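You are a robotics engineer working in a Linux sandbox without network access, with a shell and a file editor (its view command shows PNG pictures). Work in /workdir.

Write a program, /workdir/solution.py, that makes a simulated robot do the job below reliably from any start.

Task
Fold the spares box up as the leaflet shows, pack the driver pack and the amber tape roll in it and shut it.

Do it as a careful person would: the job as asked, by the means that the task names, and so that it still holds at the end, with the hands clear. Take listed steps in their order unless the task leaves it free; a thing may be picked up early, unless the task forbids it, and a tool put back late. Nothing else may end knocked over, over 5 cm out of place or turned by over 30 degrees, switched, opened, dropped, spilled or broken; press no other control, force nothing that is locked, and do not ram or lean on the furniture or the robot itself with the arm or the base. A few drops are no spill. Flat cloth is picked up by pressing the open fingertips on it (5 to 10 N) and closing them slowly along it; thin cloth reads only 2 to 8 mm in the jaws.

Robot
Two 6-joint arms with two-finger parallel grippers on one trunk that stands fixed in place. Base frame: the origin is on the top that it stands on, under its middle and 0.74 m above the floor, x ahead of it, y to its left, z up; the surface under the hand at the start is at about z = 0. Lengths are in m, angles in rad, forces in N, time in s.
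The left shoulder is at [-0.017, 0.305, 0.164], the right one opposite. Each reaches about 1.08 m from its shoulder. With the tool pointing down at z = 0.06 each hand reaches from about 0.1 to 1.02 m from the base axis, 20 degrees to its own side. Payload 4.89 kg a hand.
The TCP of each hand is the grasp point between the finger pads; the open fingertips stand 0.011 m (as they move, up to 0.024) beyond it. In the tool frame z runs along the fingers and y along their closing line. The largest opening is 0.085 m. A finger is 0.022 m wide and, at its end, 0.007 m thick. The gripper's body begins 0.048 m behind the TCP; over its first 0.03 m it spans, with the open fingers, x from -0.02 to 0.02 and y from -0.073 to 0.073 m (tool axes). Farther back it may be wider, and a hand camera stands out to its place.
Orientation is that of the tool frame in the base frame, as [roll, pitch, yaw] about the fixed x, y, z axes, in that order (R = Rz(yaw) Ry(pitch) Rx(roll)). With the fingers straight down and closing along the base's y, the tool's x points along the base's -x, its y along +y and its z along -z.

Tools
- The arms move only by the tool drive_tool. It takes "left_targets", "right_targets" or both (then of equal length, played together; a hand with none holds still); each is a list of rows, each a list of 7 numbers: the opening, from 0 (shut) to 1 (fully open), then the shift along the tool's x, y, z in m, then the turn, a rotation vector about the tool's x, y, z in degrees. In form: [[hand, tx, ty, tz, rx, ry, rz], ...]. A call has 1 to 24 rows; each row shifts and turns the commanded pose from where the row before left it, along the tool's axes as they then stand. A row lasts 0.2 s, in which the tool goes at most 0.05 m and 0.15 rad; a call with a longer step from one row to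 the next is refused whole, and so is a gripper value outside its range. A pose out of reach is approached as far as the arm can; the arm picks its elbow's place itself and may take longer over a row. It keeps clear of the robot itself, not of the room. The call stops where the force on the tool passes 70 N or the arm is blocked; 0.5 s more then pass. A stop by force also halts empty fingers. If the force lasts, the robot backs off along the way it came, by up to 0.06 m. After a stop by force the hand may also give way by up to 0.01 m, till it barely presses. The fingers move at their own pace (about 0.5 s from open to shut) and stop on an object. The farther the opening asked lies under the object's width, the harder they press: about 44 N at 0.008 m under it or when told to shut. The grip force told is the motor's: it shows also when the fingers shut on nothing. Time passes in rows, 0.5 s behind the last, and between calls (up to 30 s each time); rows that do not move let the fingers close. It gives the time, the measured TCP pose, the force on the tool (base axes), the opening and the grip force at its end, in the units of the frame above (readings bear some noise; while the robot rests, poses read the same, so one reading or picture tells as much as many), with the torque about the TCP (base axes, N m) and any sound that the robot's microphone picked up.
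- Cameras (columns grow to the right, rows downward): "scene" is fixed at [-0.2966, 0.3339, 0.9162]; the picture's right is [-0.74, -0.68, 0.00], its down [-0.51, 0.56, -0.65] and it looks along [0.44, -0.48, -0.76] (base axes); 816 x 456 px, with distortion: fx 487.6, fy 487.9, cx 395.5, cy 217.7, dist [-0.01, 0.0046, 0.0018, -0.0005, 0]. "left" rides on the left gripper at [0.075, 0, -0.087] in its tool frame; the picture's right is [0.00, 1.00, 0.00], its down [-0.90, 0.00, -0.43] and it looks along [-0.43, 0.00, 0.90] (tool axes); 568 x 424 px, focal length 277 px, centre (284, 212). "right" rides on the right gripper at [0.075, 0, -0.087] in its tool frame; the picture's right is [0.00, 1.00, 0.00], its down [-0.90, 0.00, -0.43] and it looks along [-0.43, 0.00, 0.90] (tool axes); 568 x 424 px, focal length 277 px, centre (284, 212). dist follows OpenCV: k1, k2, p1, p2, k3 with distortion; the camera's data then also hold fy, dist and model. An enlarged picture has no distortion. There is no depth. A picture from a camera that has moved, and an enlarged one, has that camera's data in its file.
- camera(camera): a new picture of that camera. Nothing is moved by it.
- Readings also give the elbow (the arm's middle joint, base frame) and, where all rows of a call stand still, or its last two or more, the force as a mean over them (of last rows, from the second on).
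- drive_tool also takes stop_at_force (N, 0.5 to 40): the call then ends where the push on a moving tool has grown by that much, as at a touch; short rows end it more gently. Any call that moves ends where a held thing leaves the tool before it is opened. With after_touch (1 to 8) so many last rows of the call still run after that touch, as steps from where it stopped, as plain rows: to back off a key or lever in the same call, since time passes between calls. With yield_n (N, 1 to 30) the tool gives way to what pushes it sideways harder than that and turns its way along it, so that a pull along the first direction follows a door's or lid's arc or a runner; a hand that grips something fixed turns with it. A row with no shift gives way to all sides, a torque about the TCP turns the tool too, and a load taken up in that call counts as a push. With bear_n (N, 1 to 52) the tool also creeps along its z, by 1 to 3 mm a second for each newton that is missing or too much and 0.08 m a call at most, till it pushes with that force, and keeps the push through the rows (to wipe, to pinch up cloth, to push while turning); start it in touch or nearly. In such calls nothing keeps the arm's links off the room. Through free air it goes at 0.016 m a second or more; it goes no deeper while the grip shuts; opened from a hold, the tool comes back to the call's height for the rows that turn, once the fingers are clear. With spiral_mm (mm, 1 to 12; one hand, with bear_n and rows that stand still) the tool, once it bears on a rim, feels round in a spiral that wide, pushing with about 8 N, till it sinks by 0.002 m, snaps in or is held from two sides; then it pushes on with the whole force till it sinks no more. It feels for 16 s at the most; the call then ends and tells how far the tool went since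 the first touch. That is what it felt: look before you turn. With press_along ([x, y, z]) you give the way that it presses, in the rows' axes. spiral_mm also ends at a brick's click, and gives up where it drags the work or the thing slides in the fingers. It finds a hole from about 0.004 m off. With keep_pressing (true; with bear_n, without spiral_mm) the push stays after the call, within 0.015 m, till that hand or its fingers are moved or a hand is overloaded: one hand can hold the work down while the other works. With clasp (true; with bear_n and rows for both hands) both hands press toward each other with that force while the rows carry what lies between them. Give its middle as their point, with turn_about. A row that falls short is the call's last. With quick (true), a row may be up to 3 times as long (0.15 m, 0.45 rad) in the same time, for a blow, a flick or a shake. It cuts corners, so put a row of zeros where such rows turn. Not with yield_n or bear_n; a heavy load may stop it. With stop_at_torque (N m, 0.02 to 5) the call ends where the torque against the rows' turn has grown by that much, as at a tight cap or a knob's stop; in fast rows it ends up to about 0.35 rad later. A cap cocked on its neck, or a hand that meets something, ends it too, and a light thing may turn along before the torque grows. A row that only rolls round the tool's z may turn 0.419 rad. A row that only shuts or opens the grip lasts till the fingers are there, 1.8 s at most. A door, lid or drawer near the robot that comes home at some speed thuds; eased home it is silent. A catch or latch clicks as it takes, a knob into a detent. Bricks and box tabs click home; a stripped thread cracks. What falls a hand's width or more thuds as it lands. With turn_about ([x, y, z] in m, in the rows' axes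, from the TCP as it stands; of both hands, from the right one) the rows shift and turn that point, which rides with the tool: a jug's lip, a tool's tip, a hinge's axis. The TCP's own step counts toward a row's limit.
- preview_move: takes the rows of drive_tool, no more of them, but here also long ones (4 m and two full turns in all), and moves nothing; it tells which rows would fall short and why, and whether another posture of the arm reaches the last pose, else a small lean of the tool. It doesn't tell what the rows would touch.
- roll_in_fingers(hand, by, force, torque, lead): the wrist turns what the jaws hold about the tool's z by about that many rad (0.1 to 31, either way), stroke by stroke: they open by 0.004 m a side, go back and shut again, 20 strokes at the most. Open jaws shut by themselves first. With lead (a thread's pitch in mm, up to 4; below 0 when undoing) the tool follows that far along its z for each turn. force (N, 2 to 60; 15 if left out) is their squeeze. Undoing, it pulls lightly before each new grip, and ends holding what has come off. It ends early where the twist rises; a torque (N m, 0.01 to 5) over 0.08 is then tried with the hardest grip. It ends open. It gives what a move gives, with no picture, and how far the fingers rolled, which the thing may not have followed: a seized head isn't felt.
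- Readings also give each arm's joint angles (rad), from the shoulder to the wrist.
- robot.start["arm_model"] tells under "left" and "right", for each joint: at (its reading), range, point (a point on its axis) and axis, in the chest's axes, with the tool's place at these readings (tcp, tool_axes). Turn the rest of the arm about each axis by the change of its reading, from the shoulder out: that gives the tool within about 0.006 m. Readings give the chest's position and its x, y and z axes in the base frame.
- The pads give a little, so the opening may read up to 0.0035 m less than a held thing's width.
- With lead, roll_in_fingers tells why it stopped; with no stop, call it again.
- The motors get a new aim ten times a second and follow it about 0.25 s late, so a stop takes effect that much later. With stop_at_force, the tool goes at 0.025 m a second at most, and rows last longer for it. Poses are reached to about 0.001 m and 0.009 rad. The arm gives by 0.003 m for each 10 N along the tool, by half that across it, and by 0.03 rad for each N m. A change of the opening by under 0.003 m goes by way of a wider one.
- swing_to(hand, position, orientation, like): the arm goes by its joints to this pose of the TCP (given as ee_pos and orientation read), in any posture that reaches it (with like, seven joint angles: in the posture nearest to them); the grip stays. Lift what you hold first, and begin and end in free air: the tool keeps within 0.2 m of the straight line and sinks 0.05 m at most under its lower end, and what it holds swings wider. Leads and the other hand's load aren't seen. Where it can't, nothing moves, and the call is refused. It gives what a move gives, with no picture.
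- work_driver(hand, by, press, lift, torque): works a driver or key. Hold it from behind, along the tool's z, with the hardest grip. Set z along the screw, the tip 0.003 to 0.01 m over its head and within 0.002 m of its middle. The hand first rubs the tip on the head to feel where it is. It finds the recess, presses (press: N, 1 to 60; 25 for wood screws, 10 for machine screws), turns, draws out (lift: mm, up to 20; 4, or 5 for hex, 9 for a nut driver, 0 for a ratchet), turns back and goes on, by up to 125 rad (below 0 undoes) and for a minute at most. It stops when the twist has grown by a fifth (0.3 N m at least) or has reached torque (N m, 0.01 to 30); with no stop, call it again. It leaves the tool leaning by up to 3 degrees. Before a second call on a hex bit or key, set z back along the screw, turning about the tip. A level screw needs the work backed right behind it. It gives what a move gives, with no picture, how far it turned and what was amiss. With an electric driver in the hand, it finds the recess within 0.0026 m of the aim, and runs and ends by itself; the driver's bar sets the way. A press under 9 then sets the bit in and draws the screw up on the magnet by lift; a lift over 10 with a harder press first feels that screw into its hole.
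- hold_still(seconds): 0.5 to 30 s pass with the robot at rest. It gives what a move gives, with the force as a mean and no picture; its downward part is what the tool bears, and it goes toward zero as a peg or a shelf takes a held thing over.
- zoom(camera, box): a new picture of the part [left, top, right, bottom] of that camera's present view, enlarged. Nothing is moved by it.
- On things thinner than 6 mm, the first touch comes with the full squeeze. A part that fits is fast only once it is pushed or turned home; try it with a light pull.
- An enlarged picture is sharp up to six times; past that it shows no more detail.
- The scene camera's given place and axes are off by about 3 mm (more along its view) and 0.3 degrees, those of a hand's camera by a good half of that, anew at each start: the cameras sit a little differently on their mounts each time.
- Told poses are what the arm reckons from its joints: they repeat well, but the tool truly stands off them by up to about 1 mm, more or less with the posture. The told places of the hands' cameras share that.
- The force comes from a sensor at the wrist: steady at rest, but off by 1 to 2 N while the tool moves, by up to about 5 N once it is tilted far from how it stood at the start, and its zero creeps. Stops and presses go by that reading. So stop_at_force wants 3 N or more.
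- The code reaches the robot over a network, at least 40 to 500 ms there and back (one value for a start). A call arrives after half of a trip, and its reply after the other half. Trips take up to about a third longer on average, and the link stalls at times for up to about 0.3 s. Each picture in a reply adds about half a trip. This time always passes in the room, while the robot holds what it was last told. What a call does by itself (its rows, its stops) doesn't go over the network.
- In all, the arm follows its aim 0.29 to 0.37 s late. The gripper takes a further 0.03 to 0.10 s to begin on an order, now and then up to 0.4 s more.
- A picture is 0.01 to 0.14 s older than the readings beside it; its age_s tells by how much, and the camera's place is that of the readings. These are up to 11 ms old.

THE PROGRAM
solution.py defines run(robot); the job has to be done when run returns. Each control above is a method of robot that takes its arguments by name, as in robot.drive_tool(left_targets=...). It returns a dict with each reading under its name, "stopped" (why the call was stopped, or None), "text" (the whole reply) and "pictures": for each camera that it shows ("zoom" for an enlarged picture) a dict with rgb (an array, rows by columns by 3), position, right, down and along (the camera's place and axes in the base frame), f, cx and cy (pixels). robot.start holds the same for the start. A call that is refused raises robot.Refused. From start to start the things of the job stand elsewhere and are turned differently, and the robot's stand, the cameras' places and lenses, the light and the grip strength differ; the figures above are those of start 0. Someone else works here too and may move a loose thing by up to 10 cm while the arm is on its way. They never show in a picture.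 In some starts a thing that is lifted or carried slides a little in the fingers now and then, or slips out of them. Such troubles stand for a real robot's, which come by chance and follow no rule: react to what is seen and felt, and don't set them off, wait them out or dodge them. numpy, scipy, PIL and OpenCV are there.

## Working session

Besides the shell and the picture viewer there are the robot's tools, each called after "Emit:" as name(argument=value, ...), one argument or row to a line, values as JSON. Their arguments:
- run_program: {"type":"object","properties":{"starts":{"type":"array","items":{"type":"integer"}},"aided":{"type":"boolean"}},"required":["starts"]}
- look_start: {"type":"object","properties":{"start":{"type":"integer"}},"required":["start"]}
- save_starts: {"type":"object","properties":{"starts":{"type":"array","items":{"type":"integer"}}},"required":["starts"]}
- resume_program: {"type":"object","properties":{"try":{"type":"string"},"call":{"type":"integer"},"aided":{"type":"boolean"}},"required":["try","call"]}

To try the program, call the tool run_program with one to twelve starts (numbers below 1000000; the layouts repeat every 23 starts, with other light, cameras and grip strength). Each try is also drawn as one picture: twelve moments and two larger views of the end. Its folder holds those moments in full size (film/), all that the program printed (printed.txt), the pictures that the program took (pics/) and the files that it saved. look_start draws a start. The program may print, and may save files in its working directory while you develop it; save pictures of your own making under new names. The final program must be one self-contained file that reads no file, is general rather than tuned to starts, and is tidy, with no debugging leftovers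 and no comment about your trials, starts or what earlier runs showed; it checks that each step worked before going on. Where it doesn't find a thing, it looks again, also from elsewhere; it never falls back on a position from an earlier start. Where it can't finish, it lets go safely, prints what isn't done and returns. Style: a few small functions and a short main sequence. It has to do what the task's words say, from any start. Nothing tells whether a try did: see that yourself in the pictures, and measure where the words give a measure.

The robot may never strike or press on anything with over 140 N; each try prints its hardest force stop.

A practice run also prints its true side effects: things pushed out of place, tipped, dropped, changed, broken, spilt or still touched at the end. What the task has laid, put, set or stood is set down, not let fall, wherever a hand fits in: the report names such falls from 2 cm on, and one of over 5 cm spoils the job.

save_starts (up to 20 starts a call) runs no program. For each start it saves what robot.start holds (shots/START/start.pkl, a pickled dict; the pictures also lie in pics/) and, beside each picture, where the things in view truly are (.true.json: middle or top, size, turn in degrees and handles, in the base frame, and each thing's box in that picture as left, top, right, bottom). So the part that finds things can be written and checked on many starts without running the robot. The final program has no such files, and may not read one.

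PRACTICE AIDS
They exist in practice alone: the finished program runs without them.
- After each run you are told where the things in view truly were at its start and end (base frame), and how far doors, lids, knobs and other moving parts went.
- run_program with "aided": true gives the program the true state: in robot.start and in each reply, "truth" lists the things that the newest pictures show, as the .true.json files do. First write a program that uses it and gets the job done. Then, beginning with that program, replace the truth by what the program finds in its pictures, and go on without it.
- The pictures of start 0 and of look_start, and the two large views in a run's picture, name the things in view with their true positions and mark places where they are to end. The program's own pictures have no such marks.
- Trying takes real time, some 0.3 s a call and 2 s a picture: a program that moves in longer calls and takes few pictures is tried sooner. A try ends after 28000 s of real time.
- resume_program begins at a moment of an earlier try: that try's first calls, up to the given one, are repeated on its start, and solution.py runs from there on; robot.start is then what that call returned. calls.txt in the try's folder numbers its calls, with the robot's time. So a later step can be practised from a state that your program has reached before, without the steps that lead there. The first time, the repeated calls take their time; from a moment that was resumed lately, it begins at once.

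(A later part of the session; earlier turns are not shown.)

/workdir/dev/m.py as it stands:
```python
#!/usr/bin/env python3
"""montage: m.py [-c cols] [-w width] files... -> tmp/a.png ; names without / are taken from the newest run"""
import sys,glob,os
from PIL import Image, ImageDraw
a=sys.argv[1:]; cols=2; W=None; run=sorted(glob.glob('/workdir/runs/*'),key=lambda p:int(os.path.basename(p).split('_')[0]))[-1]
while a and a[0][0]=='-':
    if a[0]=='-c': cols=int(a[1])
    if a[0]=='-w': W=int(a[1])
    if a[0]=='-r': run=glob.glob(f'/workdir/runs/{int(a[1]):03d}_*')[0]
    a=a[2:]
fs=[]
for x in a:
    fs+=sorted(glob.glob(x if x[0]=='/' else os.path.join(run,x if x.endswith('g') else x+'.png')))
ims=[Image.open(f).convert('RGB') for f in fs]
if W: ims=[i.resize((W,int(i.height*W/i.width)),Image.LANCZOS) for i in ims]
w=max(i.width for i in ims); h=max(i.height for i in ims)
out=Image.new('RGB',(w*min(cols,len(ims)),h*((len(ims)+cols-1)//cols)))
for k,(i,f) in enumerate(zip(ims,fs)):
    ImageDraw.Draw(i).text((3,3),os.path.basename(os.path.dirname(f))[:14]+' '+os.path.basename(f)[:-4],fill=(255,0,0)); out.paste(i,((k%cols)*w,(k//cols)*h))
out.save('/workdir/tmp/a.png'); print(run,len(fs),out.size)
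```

View /workdir/tmp/ends_135.png

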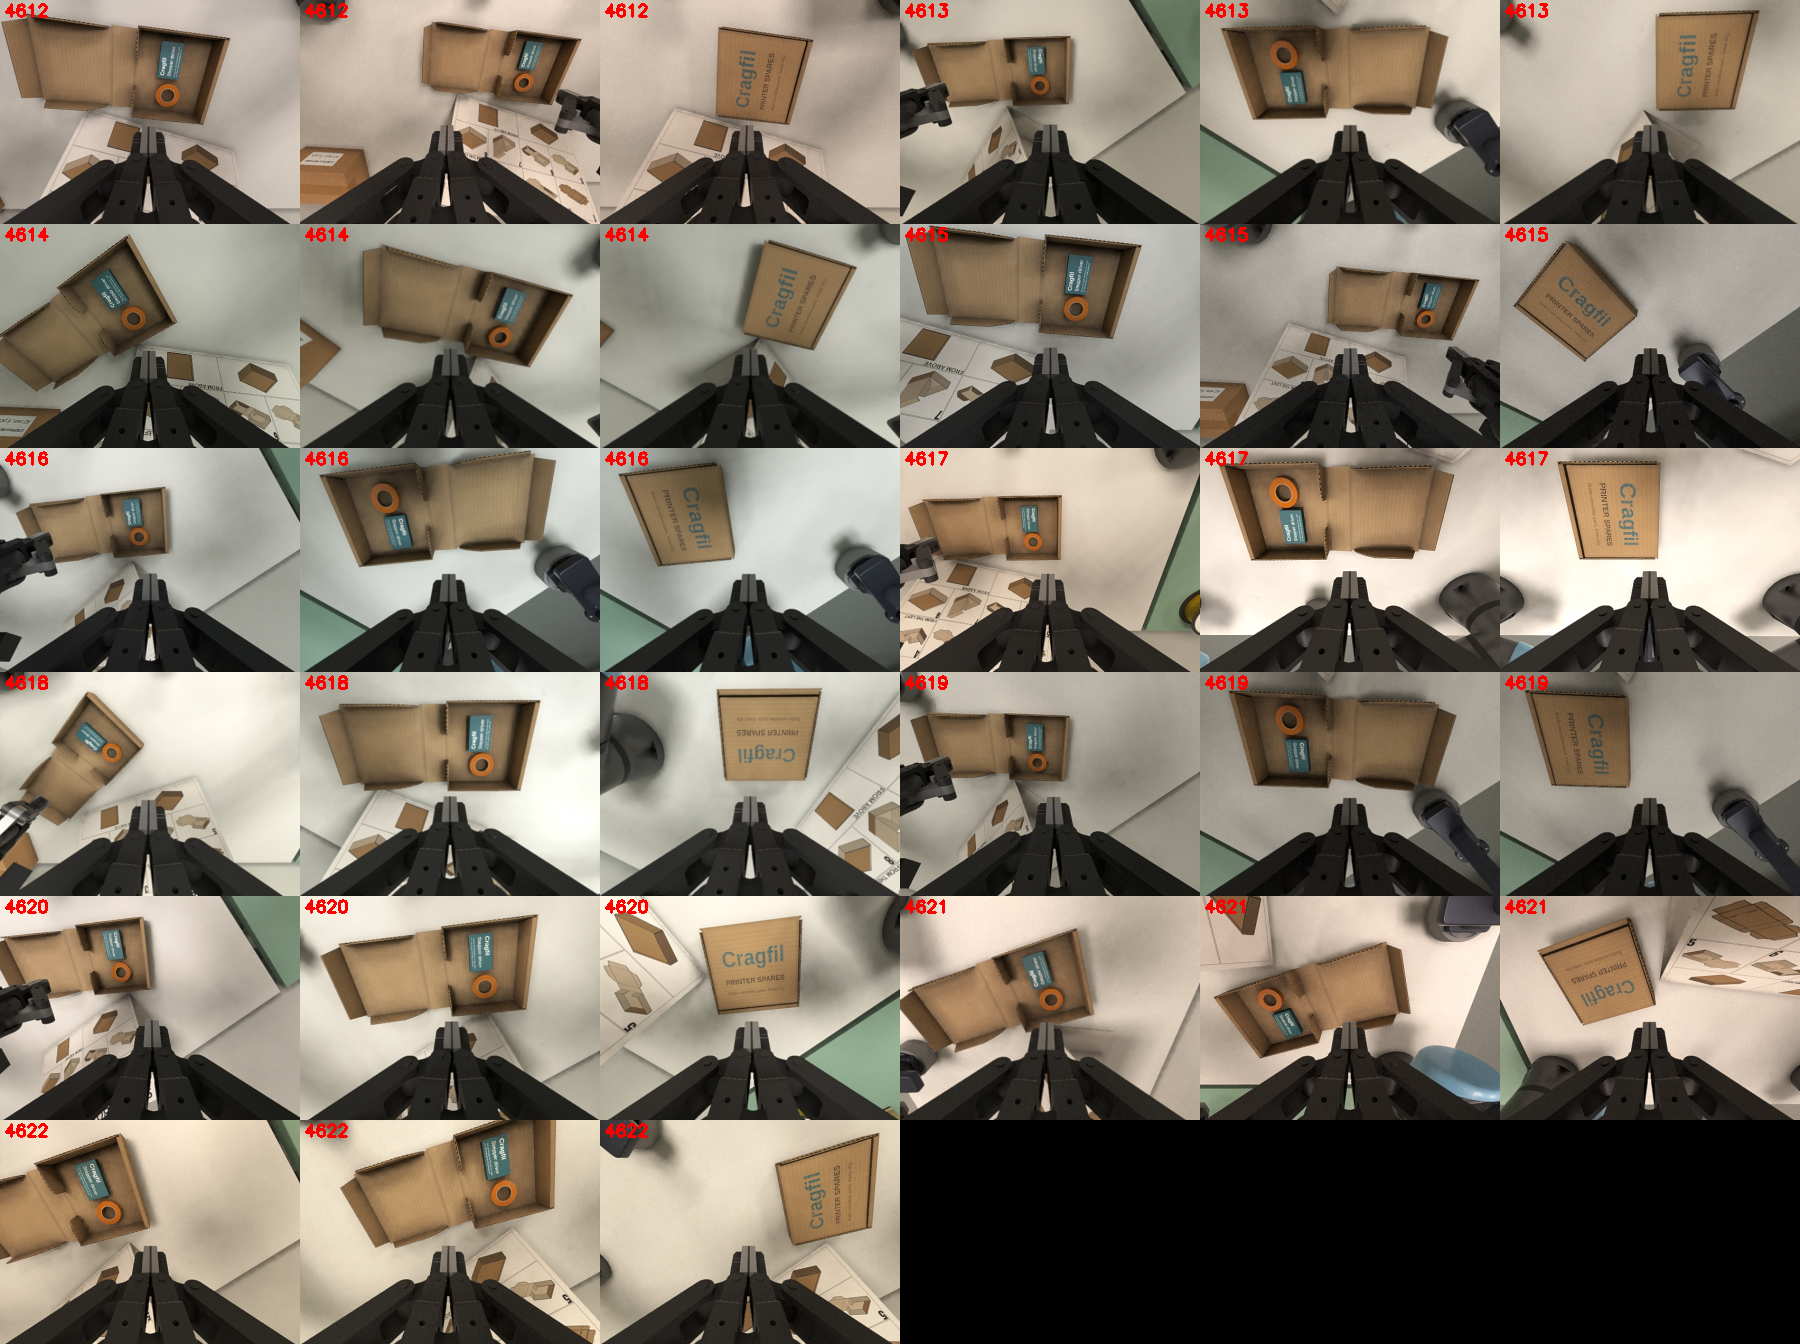

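View /workdir/tmp/a.png

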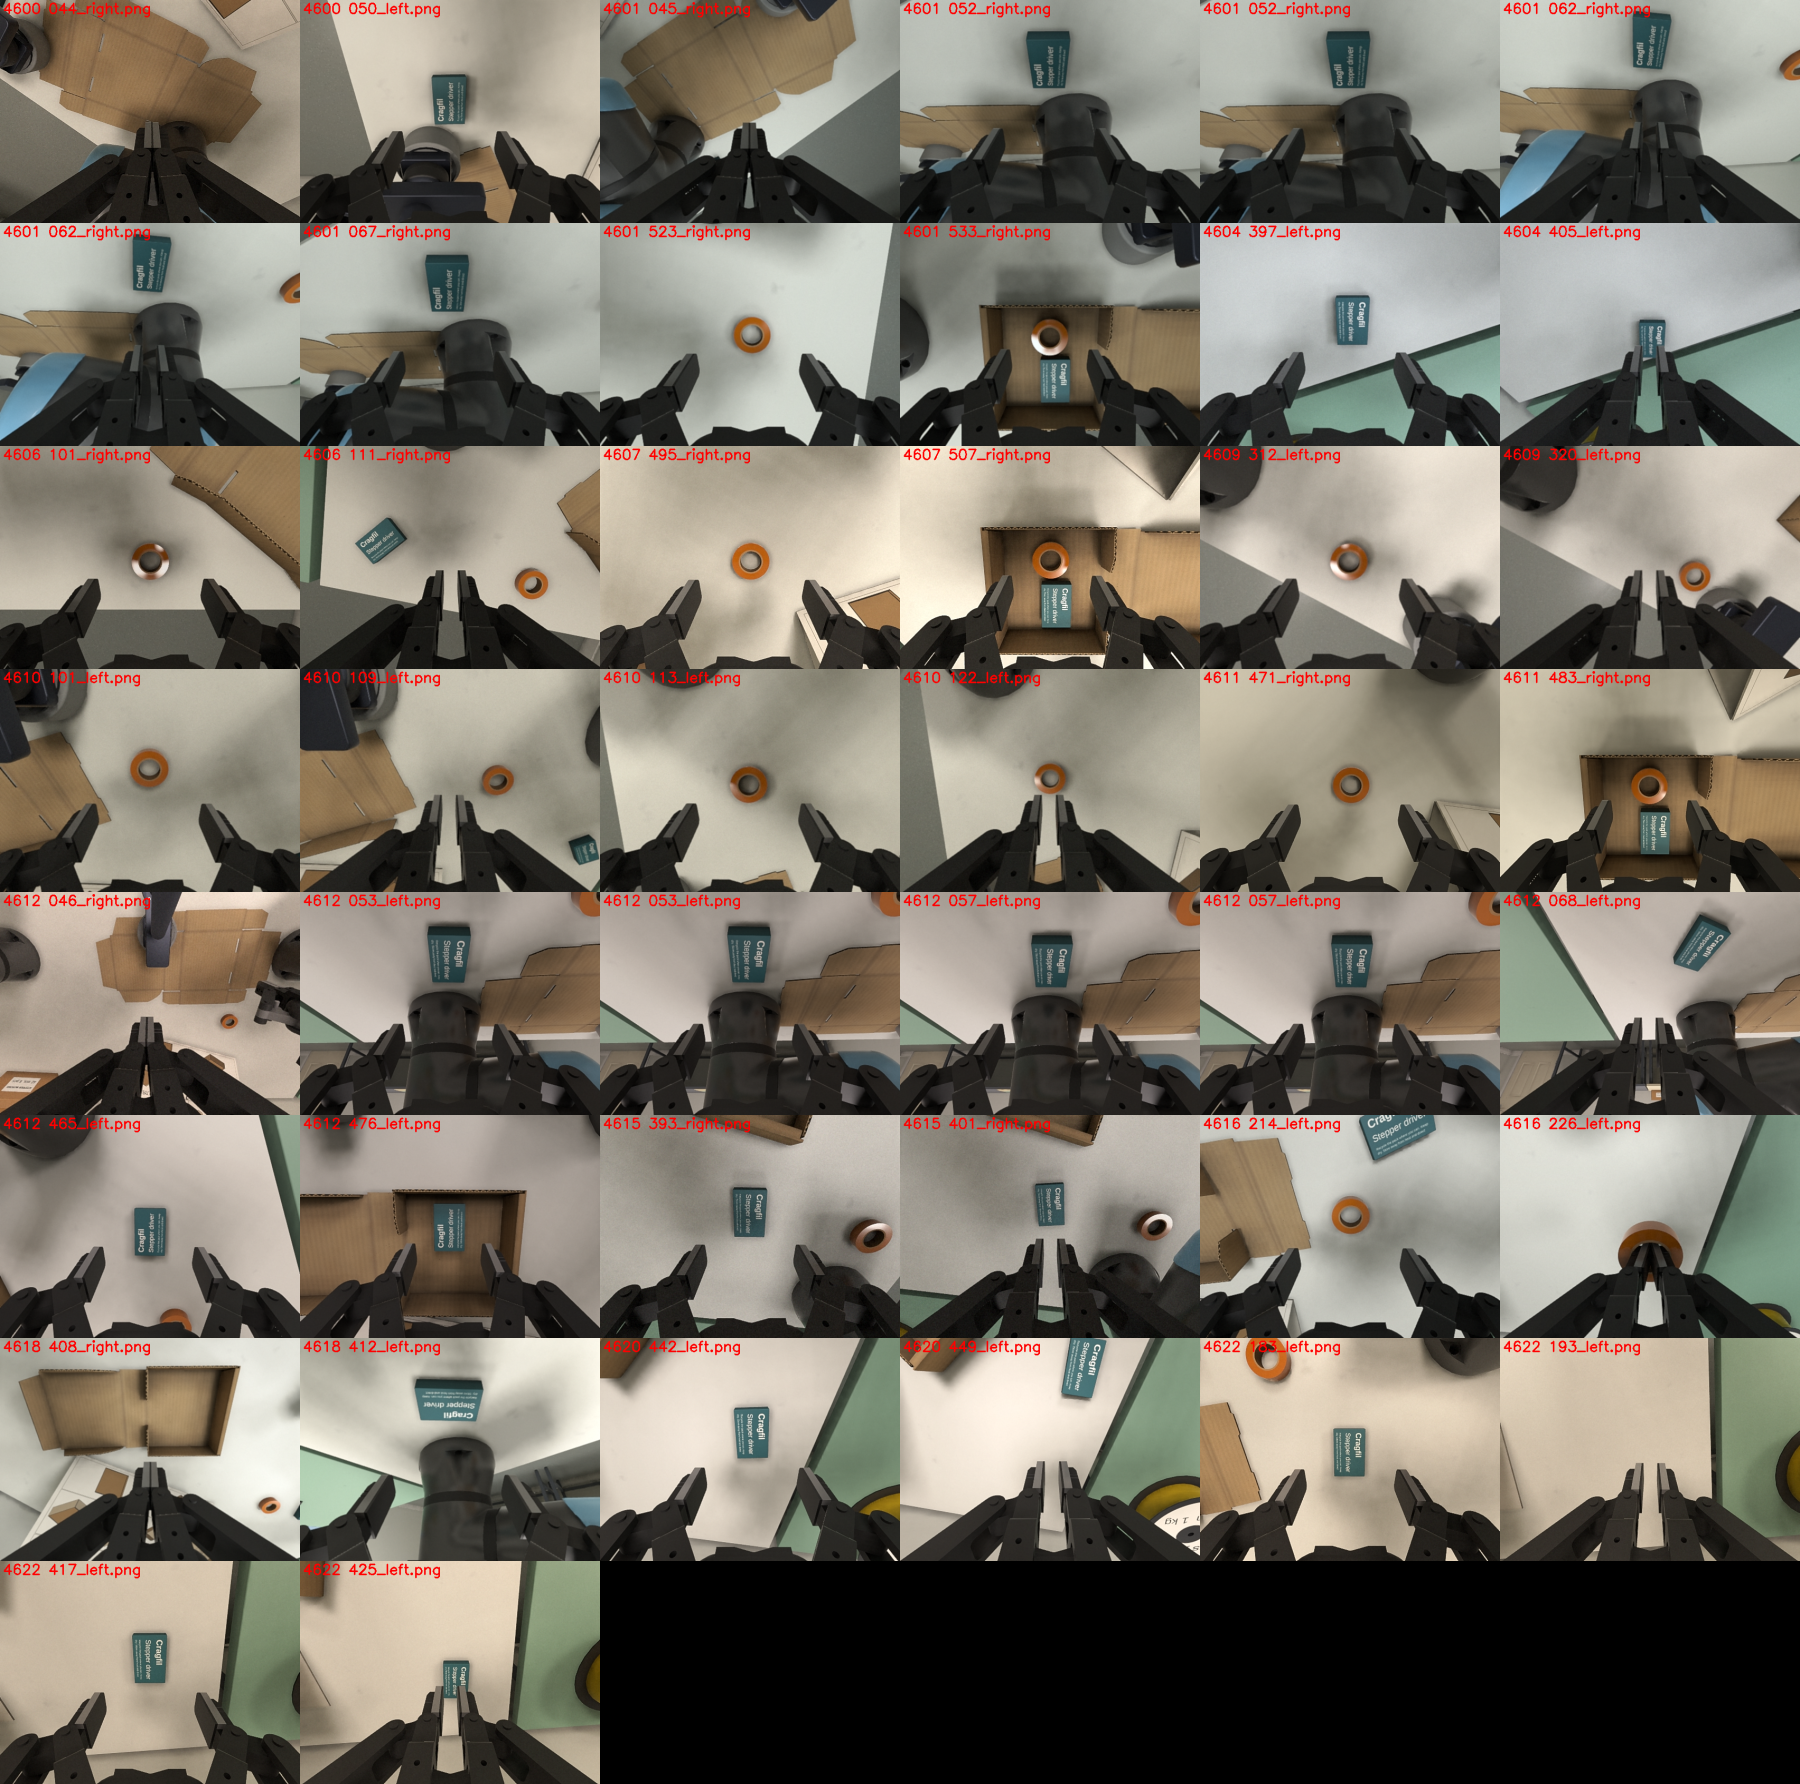

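```bash
cd /workdir && md5sum solution.py old/solution_v2.py && wc solution.py && ls runs | tail -30 && cat runs/135_start4616/printed.txt | tail -30 && ls runs/135_start4616/pics | sed -n '1,400p' | grep png | tr '\n' ' ' | cut -c1-3000
```

```text
33e66fb34ad94ca2fbde610fa7861164  solution.py
33e66fb34ad94ca2fbde610fa7861164  old/solution_v2.py
 1567 10380 79780 solution.py
133_start3042
133_start3044
133_start3052
133_start3067
133_start3078
133_start3086
133_start3090
134_start4600
134_start4601
134_start4602
134_start4603
134_start4604
134_start4605
134_start4606
134_start4607
134_start4608
134_start4609
134_start4610
134_start4611
135_start4612
135_start4613
135_start4614
135_start4615
135_start4616
135_start4617
135_start4618
135_start4619
135_start4620
135_start4621
135_start4622
000_left.png 000_right.png 000_scene.png 010_left.png 011_right.png 016_left.png 017_right.png 025_left.png 026_right.png 031_left.png 032_right.png 037_left.png 038_right.png 043_left.png 044_right.png 050_left.png 051_right.png 074_left.png 075_right.png 080_left.png 081_right.png 091_left.png 092_right.png 096_left.png 097_right.png 118_left.png 119_right.png 124_left.png 125_right.png 141_left.png 142_right.png 147_left.png 148_right.png 163_left.png 164_right.png 169_left.png 170_right.png 185_left.png 186_right.png 191_left.png 192_right.png 209_left.png 210_right.png 214_left.png 226_left.png 230_left.png 231_right.png 235_left.png 236_right.png 266_left.png 267_right.png 272_left.png 273_right.png 283_left.png 284_right.png 288_left.png 289_right.png 319_left.png 320_right.png 325_left.png 326_right.png 345_left.png 346_right.png 350_left.png 351_right.png 370_left.png 371_right.png 376_left.png 377_right.png 395_left.png 396_right.png 401_left.png 402_right.png 413_left.png 414_right.png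 419_left.png 430_left.png 434_left.png 435_right.png 439_left.png 449_left.png 455_left.png 456_right.png 460_left.png 461_right.png 484_left.png 485_right.png 
```

```bash
cd /workdir && cat src/g_job.py
```

```text
# ---------------------------------------------------------------- looking

SURVEY = [((0.38, -0.25), 60), ((0.38, -0.15), 120), ((0.38, -0.25), -30), ((0.22, -0.2), -90), ((0.2, -0.15), 180)]


def look_round(rig):
    """Views from high over the table. Poses that take an elbow out wait till the walls have been seen."""
    views = []
    for hand in HANDS:
        rig.drive(hand, [above(rig.aim[hand], LEAFLET_TOP[1] + 0.03)], 0.008)
        rig.drive(hand, [shifted(above(rig.aim[hand], 0.41), 0, 0.0)])
    for spot, yaw in SURVEY:
        poses = {hand: (np.r_[spot, 0.45] * MIRROR[hand], down(yaw * MIRROR[hand][1]), 0.0) for hand in HANDS}
        rig.gather({hand: pose for hand, pose in poses.items()
                    if rig.room.gaps(arm_spheres(hand, joints_for(hand, *pose[:2]), 0.0)[5:]) > 0.02})
        views += snap(rig)
        if len(views) >= 4:
            rig.room.walls = [side * (table_end(views, side * Y, 0.48) or 1.0) for side in (-1, 1)]
    return views


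def survey(rig):
    """Finds the blank, the table's extent and what else stands on it."""
    views, room = look_round(rig), rig.room
    rig.box = find_blank(views, {})
    for view in views:
        view.layers["other card"][ndimage.binary_dilation(view.silhouette(box_solids(rig.box, {}))[::2, ::2], iterations=5)] = -1
    room.leaflet = find(views, "leaflet")
    for view in views:
        view.hide_leaflet(room.leaflet)
    behind, ahead = table_end(views, -X, 0.03) or 0.07, table_end(views, X, 0.03) or FARTHEST_AHEAD
    x, y = MAP[..., 0], MAP[..., 1]
    room.to_edge = np.minimum.reduce([x + behind, ahead - x, y - room.walls[0], room.walls[1] - y])
    clutter = ndimage.binary_opening(seen_at(views, "other card", MAP + CLUTTER_TOP / 2 * Z) > 0.3, np.ones((15, 15)))
    clutter[0, 0] = True
    room.to_clutter = CELL * (ndimage.distance_transform_edt(~clutter) - ndimage.distance_transform_edt(clutter))
    views += look(rig)
    calibrate(rig, views)
    for name in SIZES:
        locate(rig, name, views)
    bare = seen_at(views, "grey", MAP) > 0
    for spot in [*box_spheres(rig.box, {}, 0.04, 0), *rig.items.values()]:
        bare |= np.hypot(x - spot[0], y - spot[1]) < 0.055
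    room.bare_around = CELL * ndimage.distance_transform_edt(bare & (room.to_edge > 0))


def watch(rig, points, whim):
    """Views of the points from both hands, or else from where the hands have got to."""
    for more in (0, 0.3, 0.6):
        with contextlib.suppress(Failed):
            rig.gather(watch_poses(rig, points, whim + more))
            break
    return snap(rig)


def look(rig, rival=None, whim=0.0):
    """Brings both cameras over the box and measures its place and its folds, which may also be like the rival ones.
    What doesn't match or is unexpected is seen from other sides too."""
    shapes, views = [rig.folds], []
    if rival not in (None, rig.folds):
        shapes += [rival, {name: (rival.get(name, 0) + rig.folds.get(name, 0)) / 2 for name in CREASES}]
    for count in range(4):
        views += watch(rig, box_spheres(rig.box, rig.folds, 0.1, 0)[:, :3], whim + 0.3 * count)
        guesses = [rig.box] + [find_blank(views, shape) for shape in shapes[:2] if count]
        fits = [measure_box(views, guess, shapes + [{}] * (count > 1)) for guess in guesses]
        box, folds = max(fits, key=lambda fit: agreement(views, *fit))
        expected = all(abs(folds[name] - rig.folds.get(name, 0)) < 25 for name in folds)
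        if agreement(views, box, folds) > 0.92 - 0.04 * count and (expected or count):
            rig.box, rig.folds = box, folds
            return views
    raise Failed("the box isn't seen in a shape that it can have")


def locate(rig, name, views):
    """Notes where a loose thing is; if these views don't show it, looks from elsewhere."""
    around = rig.items.get(name, rig.box)
    for count in range(8):
        if (pose := find(views, name)) is not None:
            rig.items[name] = pose
            return
        reach = np.linspace(-1, 1, 7) * (0.05 + 0.08 * count)
        views = watch(rig, place(around, lattice(reach, reach)), 0.3 * count)
    raise Failed(f"the {name} isn't found")


def follow(rig, views):
    """Notes things that aren't where they were; a packed one that lies badly has to be packed again."""
    for name, known in rig.places().items():
        pose = find(views, name)
        if pose is None or name in rig.packed and lies_inside(rig.box, name, pose):
            continue
        if np.linalg.norm((pose - known)[:2]) > 0.03:
            rig.items[name] = pose
            rig.packed.discard(name)


# ---------------------------------------------------------------- the loose things

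EDGE_PUSH, JAMMED, ARM_STIFFNESS = 10.5, 25.0, 3200.0     # N, N, N/m


def start_of(frame, stroke):
    return in_base(frame, stroke[0][0])[0]


def swept_by(frames, stroke):
    return hand_spheres([pose for frame in frames for pose in in_base(frame, key_poses(stroke))]).reshape(-1, 4)


def perform(rig, hand, frame, legs):
    unloaded = rig.force(hand)
    for previous, leg in zip([None] + legs, legs):
        poses, amount = leg
        lift = rig.measured(hand)[0][2] - rig.aim[hand][0][2] + 0.0003 if previous is SKIM else 0.0
        if poses:
            rig.drive(hand, [shifted(pose, lift * Z) for pose in in_base(frame, poses)], amount, wary=previous is WARY)
        else:
            rig.wait(amount)
        push, outward = rig.force(hand) - unloaded, heading(frame[2] - 90)
        if leg is FEEL:
            frame = frame + outward * (push @ outward - EDGE_PUSH) / ARM_STIFFNESS
        if leg is EASY and (np.linalg.norm(push) > JAMMED or rig.opening(hand) > rig.aim[hand][2] + 0.015):
            raise Failed("the card is jammed")


def back_off(rig):
    """Lets go and lifts both hands clear of the work."""
    for hand in sorted(HANDS, key=lambda hand: -rig.aim[hand][0][2]):
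        loose = (*rig.measured(hand), min(rig.opening(hand) + 0.012, FULL_OPEN))
        if loose[0][2] < 0.15:
            with contextlib.suppress(Failed):
                rig.drive(hand, [loose, above(loose, 0.14)], 0.012)


def plan_carry(rig, name, source, targets):
    """How to take a thing to the first target that allows it (hand, stroke, its frames at both ends), or None."""
    things = rig.obstacles(but=name)
    spins = np.arange(0, 180, 30) - source[2] if name == ROLL else [0]
    grips = list(zip((0, 90), SIZES[name][1::-1]))
    for (across, width), enough, target, lean in itertools.product(grips, (ROOMY, TIGHT), targets, (0, 15, 30)):
        options = []
        for spin, flip in itertools.product(spins, (0, 180)):
            ends = [np.add(source, [0, 0, across + spin]), np.add(target, [0, 0, across + flip])]
            strokes = [stroke for stroke in grip_strokes(width, lean) if all(
                gaps(hand_spheres(in_base(end, phase[0][0])), things).min() > 0 for end, phase in zip(ends, phases(stroke)[::3]))]
            options.append((*solo(rig, strokes, ends), *ends))
        best = max(options, key=lambda option: min(option[0], 0.04))
        if best[0] >= enough:
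            return best[1:]
    return None


def draw_out(rig, name):
    """Feels for the top of a thing that the jaws can't get round, and draws it into the open, or over if it stands up."""
    here, things = rig.items[name], np.r_[FEET, rig.obstacles(but=name)]
    spots = [here + reach * heading(a) for reach in (0.02, 0.04) for a in range(0, 360, 30)]
    around = np.array([thing_spheres(name, spot) for spot in spots])
    way = [here, spots[np.minimum(gaps(around, things), rig.room.gaps(around)).argmax()]]
    ahead = local(here, way[1])[:2] / np.linalg.norm(way[1] - here)
    for off_middle in (0, 0.012, 0.02):
        presses = hold_strokes([off_middle * ahead], {}, depth=0.003, height=SIZES[name][2], leans=(22, 45))
        clear, hand, stroke = solo(rig, [press for press in presses if gaps(swept_by(way, press), things) > 0], way)
        if clear >= TIGHT:
            break
    else:
        raise Failed(f"the {name} can't be reached")
    rig.gather({hand: start_of(here, stroke)})
    with contextlib.suppress(Failed):
        rig.drive(hand, in_base(here, stroke[1][0]), 0.004, wary=True)
    bearing = shifted(rig.aim[hand], -0.003 * Z)
    rig.drive(hand, [bearing, shifted(bearing, way[1] - here)], 0.005)
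    back_off(rig)
    locate(rig, name, snap(rig, [hand]))


def line_up(rig, name, targets):
    """Brings an open hand over a thing, till it sees it there: like plan_carry, with the thing's place as last seen."""
    for _ in range(6):
        seen = rig.items[name]
        if not (plan := plan_carry(rig, name, seen, targets)):
            break
        hand, stroke, source, target = plan
        reach, _, lower, _ = phases(stroke)
        rig.gather({hand: start_of(source, reach)})
        if not rig.route(hand, start_of(target, lower), name):
            targets = [spot for spot in targets if np.linalg.norm((spot - target)[:2]) > 0.1] or targets
            continue
        locate(rig, name, snap(rig, [hand]))
        off = rig.items[name] - seen
        off[2] = wrap(2 * off[2]) / 2 if name == PACK else 0
        if np.linalg.norm(off * [1, 1, 0.001]) < 0.01 and np.allclose(rig.aim[hand][0], start_of(source, reach)[0], atol=0.003):
            return hand, stroke, source + off, target
    return None


def carry(rig, name, targets):
    """Takes a thing to one of the targets and looks where it has ended; tells whether it was set down, not lost."""
    if not (plan := line_up(rig, name, targets)):
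        draw_out(rig, name)
        return False
    hand, stroke, source, target = plan
    reach, take, lower, let_go = phases(stroke)
    perform(rig, hand, source, reach + take)
    misgripped = min(abs(rig.opening(hand) - width) for width in SIZES[name][:2]) > 0.008
    if misgripped or not rig.travel(hand, start_of(target, lower), load=name):
        target = source
    if rig.opening(hand) > 0.006:
        rig.items[name] = target
        perform(rig, hand, target, lower)
    if set_down := rig.opening(hand) > 0.006:
        perform(rig, hand, target, let_go)
    else:
        back_off(rig)
    locate(rig, name, snap(rig, [hand]))
    return set_down


def free_spots(rig, name, busy, appeal):
    """Places for a thing on the bare table, clear of the busy spheres; those of most appeal first."""
    spots = MAP[::4, ::4][rig.room.bare_around[::4, ::4] > 0.055]
    balls = np.c_[spots, np.full(len(spots), 0.045)][:, None]
    taken = np.r_[FEET, rig.obstacles(but=name), busy, box_spheres(rig.box, rig.folds, 0.04, 0)]
    balls = balls[(np.minimum(rig.room.gaps(balls), gaps(balls, taken)) > 0.04) & (np.linalg.norm(spots, axis=1) < WORK_RADIUS + 0.05)]
    elbow_room = lambda ball: 3 * min(on_map(rig.room.bare_around, ball[0]), 0.11) + 2 * min(gaps(ball, FEET), 0.14)
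    balls = sorted(balls, key=lambda ball: -appeal(ball) - elbow_room(ball))
    chosen = []
    for x, y, *_ in np.reshape(balls, (-1, 4)):
        if all(np.hypot(x - spot[0], y - spot[1]) > 0.05 for spot in chosen):
            chosen.append((x, y, rig.items[name][2]))
    return chosen[:40]


def clear_away(rig, busy):
    """Parks the loose things that lie within the busy spheres, well out to the side."""
    for name in list(rig.items) * 3:
        here = rig.items[name][:2]
        if gaps(np.array([[*here, 0.0, 0.045]]), busy) < 0.012:
            appeal = lambda ball: min(gaps(ball, busy), 0.15) + min(abs(ball[0, 1]), 0.45) - 0.4 * np.linalg.norm(ball[0, :2] - here)
            carry(rig, name, free_spots(rig, name, busy, appeal))


def pack(rig, name, choosy):
    """Sets a thing down in the open box, if need be by way of a place between; if choosy, also one that has fallen in."""
    targets = [berth(rig.box, name)]
    if choosy or not lies_inside(rig.box, name, rig.items[name]):
        if not plan_carry(rig, name, rig.items[name], targets):
            spots = free_spots(rig, name, FEET, lambda ball: -np.linalg.norm(ball[0, :2] - rig.box[:2]))
            targets = [spot for spot in spots if plan_carry(rig, name, spot, targets)]
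        if not (carry(rig, name, targets) and lies_inside(rig.box, name, rig.items[name])):
            return
    del rig.items[name]
    rig.packed.add(name)


# ---------------------------------------------------------------- the box

def confirm(rig):
    """Makes sure that the box still lies where it was seen."""
    box = fit_box(snap(rig), rig.box, rig.folds, sizes=(16, 8, 4, 2))[1]
    if np.linalg.norm((box - rig.box) * [1, 1, 0.002]) > 0.008:
        raise Failed("the box has moved")


def slide_box(rig, stages):
    """Slides the box to where both hands can work on it."""
    handles = list(handle_strokes(rig.folds))
    strokes = handles or list(hold_strokes([(0, 0.05), (0.05, 0), (-0.05, 0), (0, -0.05), (0, 0.2)], rig.folds, depth=0.009))
    for way in (way for margin in (TIGHT, 0.005) for way in slides(rig, stages, bool(handles), margin)):
        clear, hand, stroke = solo(rig, strokes, way)
        if clear > TIGHT:
            break
    else:
        raise Failed("there is no room to fold the box")
    clear_away(rig, np.concatenate([swept_by(way, stroke)] + [box_spheres(box, rig.folds, 0.04, 0) for box in way[1:]]))
    rig.gather({hand: start_of(rig.box, stroke)})
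    confirm(rig)
    take, let_go = phases(stroke)
    perform(rig, hand, way[0], take)
    rig.drive(hand, [in_base(box, take[-1][0])[-1] for box in way], 0.015 if handles else 0.005, 0.06)
    perform(rig, hand, way[-1], let_go)
    rig.box = way[-1]


def fold(rig, step):
    """One hand holds the box while the other folds."""
    _, hand, stroke, hold = pair_up(rig, rig.box, *map(Choice, ways_to(step, rig.folds)), STEPS[step][2])
    if hand is None:
        raise Failed("the hands have no room")
    helper = other(hand)
    clear_away(rig, swept_by([rig.box], stroke))
    rig.gather({hand: start_of(rig.box, stroke), helper: start_of(rig.box, hold)})
    confirm(rig)
    rig.folds = after(step, rig.folds)
    for helping, working in itertools.zip_longest(phases(hold), phases(stroke), fillvalue=[]):
        perform(rig, helper, rig.box, helping)
        perform(rig, hand, rig.box, working)


def attempt(rig, stages, tries):
    """Does the next step, or slides the box to where it can be done, and looks what has come of it."""
    step = next((step for step in stages[0] if step_fits(rig, rig.box, step, TIGHT + 0.001)), None)
    job, before = step or "room for " + stages[0][0], rig.folds
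    tries[job] += 1
    if tries[job] > (5 if step in STEPS else 9):
        raise Failed(f"'{job}' didn't work out")
    try:
        if step is None:
            slide_box(rig, stages)
        elif step in BERTHS:
            pack(rig, step, tries[job] < 6)
        else:
            fold(rig, step)
    except (Failed, rig.robot.Refused) as trouble:
        print(f"Looking again, as {trouble}.")
        back_off(rig)
    rival = after(job, before) if rig.folds == before else before
    follow(rig, look(rig, None if step == "tuck" and rig.clicks >= 2 else rival, 0.2 * (tries[job] > 1)))


def run(robot):
    rig, tries = Rig(robot), collections.Counter()
    try:
        survey(rig)
        while stages := steps_left(rig):
            attempt(rig, stages, tries)
    except (Failed, robot.Refused) as trouble:
        back_off(rig)
        print(f"Stopped, as {trouble}. Not done: {', '.join(sum(steps_left(rig), []))}.")
```

```bash
cd /workdir && R=/workdir/runs/135_start4616; python dev/m.py -c 3 -w 560 $R/pics/214_left.png $R/pics/226_left.png $R/pics/230_left.png $R/pics/231_right.png $R/pics/235_left.png $R/pics/236_right.png; sed -n 210,240p $R/calls.txt | cut -c1-260; ls $R
```

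```text
/workdir/runs/135_start4613 6 (1680, 836)
210 473.7 s drive_tool
211 475.8 s drive_tool
212 478.9 s drive_tool
213 480.0 s hold_still
214 482.9 s drive_tool
215 484.0 s hold_still
216 489.5 s drive_tool
217 493.2 s drive_tool
218 495.6 s drive_tool
219 500.1 s drive_tool
220 502.6 s drive_tool
221 503.9 s drive_tool
222 506.0 s drive_tool
223 507.5 s drive_tool
224 516.1 s hold_still
225 518.5 s drive_tool
226 520.5 s drive_tool
227 521.9 s drive_tool
228 523.7 s drive_tool
229 528.2 s drive_tool
230 529.3 s hold_still
231 529.4 s camera
232 529.6 s camera
233 540.9 s drive_tool
234 542.2 s drive_tool
235 545.3 s drive_tool
236 546.4 s hold_still
237 546.5 s camera
238 546.7 s camera
239 548.2 s drive_tool
240 549.8 s drive_tool
calls.txt
film
film.png
pics
printed.txt
solution.py
```

View /workdir/tmp/a.png

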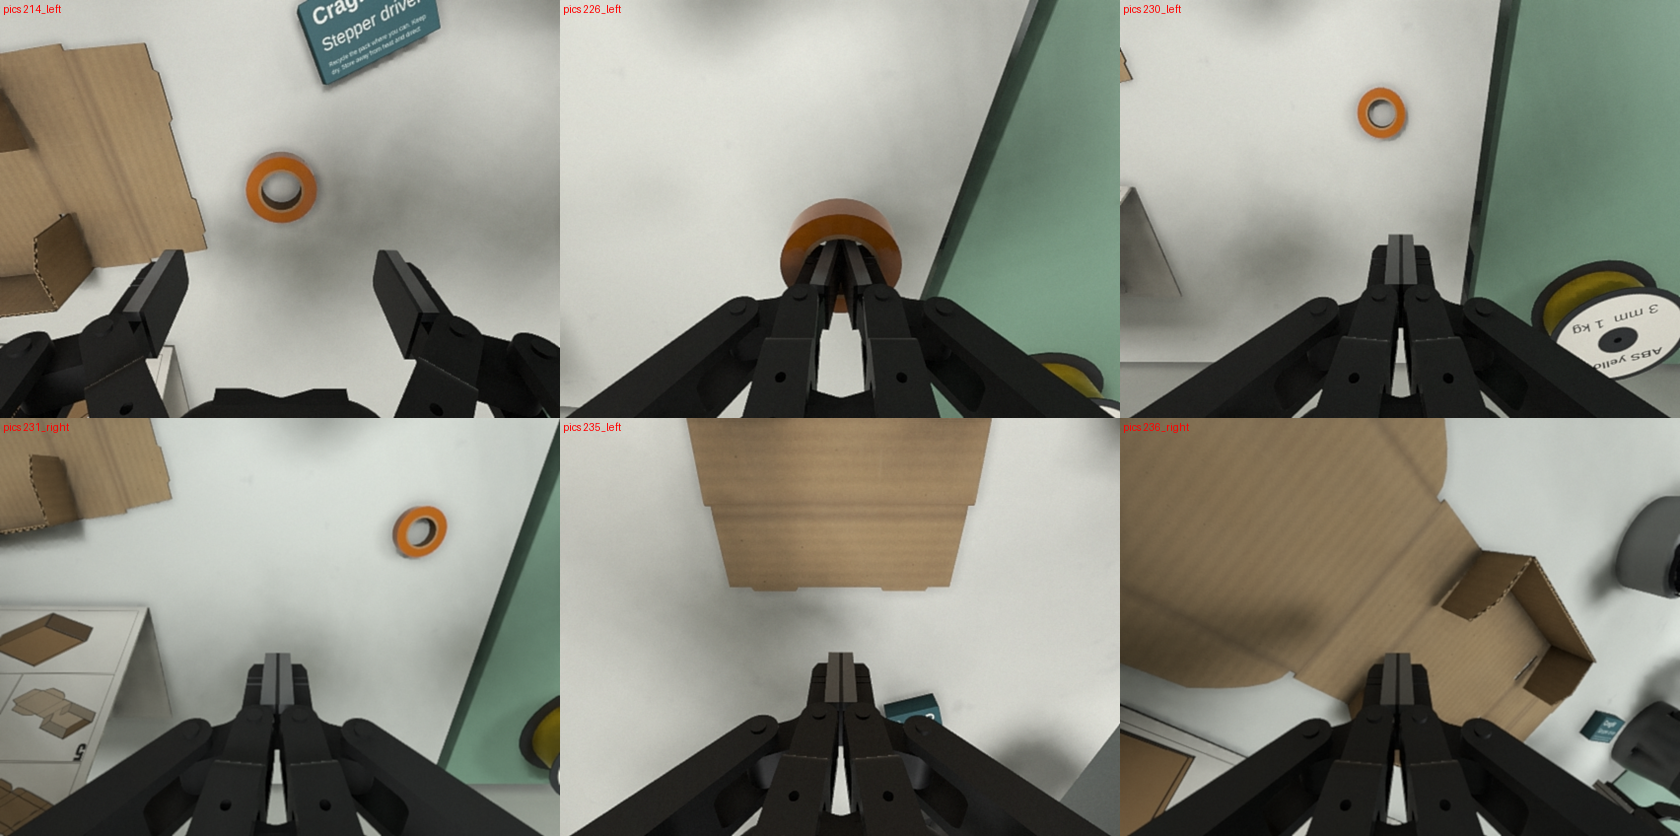

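```bash
cd /workdir && R=/workdir/runs/135_start4616; awk '$2>405 && $2<462' $R/calls.txt; cat $R/pics/226_left.json; echo; cat $R/pics/230_left.json; echo; ls src; grep -n "def grip_strokes" -A28 src/*.py
```

```text
174 409.9 s drive_tool
175 415.4 s drive_tool
176 417.6 s drive_tool
177 418.6 s hold_still
178 418.7 s camera
179 418.9 s camera
180 422.6 s drive_tool
181 424.5 s drive_tool
182 425.6 s hold_still
183 425.7 s camera
184 427.4 s drive_tool
185 428.5 s hold_still
186 430.4 s drive_tool
187 432.5 s drive_tool
188 434.6 s drive_tool
189 435.8 s drive_tool
190 437.1 s drive_tool
191 439.4 s drive_tool
192 442.9 s drive_tool
193 444.0 s hold_still
194 444.1 s camera
195 445.7 s drive_tool
196 450.4 s drive_tool
197 451.5 s hold_still
198 451.6 s camera
199 451.8 s camera
200 455.9 s drive_tool
201 459.4 s drive_tool
202 460.5 s hold_still
203 460.6 s camera
204 460.8 s camera
{"position": [0.265, 0.409, 0.2505], "right": [-0.1523, 0.9884, -0.0016], "down": [0.8937, 0.1385, 0.4268], "along": [0.422, 0.0636, -0.9044], "f": 277.1, "cx": 284.0, "cy": 212.0, "age_s": 0.034}
{"position": [0.3035, 0.4402, 0.3367], "right": [-0.0027, 1.0, -0.0], "down": [0.9023, 0.0024, 0.4311], "along": [0.4311, 0.0011, -0.9023], "f": 277.1, "cx": 284.0, "cy": 212.0, "age_s": 0.038}
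a_geom.py
b_box.py
c_motion.py
d_vision.py
e_strokes.py
f_plan.py
g_job.py
src/e_strokes.py:219:def grip_strokes(width, lean):
src/e_strokes.py-220-    """Ways to reach for a low thing across its y axis, take it, set it down and let it go."""
src/e_strokes.py-221-    for yaw, sign in itertools.product((0, 180), (1, -1) if lean else [1]):
src/e_strokes.py-222-        firm = tip_pose([0, 0, 0.004 + FINGER_WIDE / 2 * np.sin(np.radians(lean))], down(yaw, sign * lean, yaw), width)
src/e_strokes.py-223-        wide, shut, loose = (shifted(firm, 0, gap) for gap in (min(width + 0.03, FULL_OPEN), 0.0, width + 0.012))
src/e_strokes.py-224-        yield [([above(wide, 0.11), shifted(wide, 0.022 * Z)], 0.03), WARY, ([wide], 0.004), BREAK,
src/e_strokes.py-225-               ([shut, shut, above(shut, 0.075)], 0.02), BREAK,
src/e_strokes.py-226-               ([above(shut, 0.05), shifted(shut, 0.014 * Z)], 0.02), ([shifted(shut, 0.002 * Z)], GENTLY), BREAK,
src/e_strokes.py-227-               ([shifted(loose, 0.002 * Z)] * 2 + [above(loose, 0.11)], 0.03)]
```

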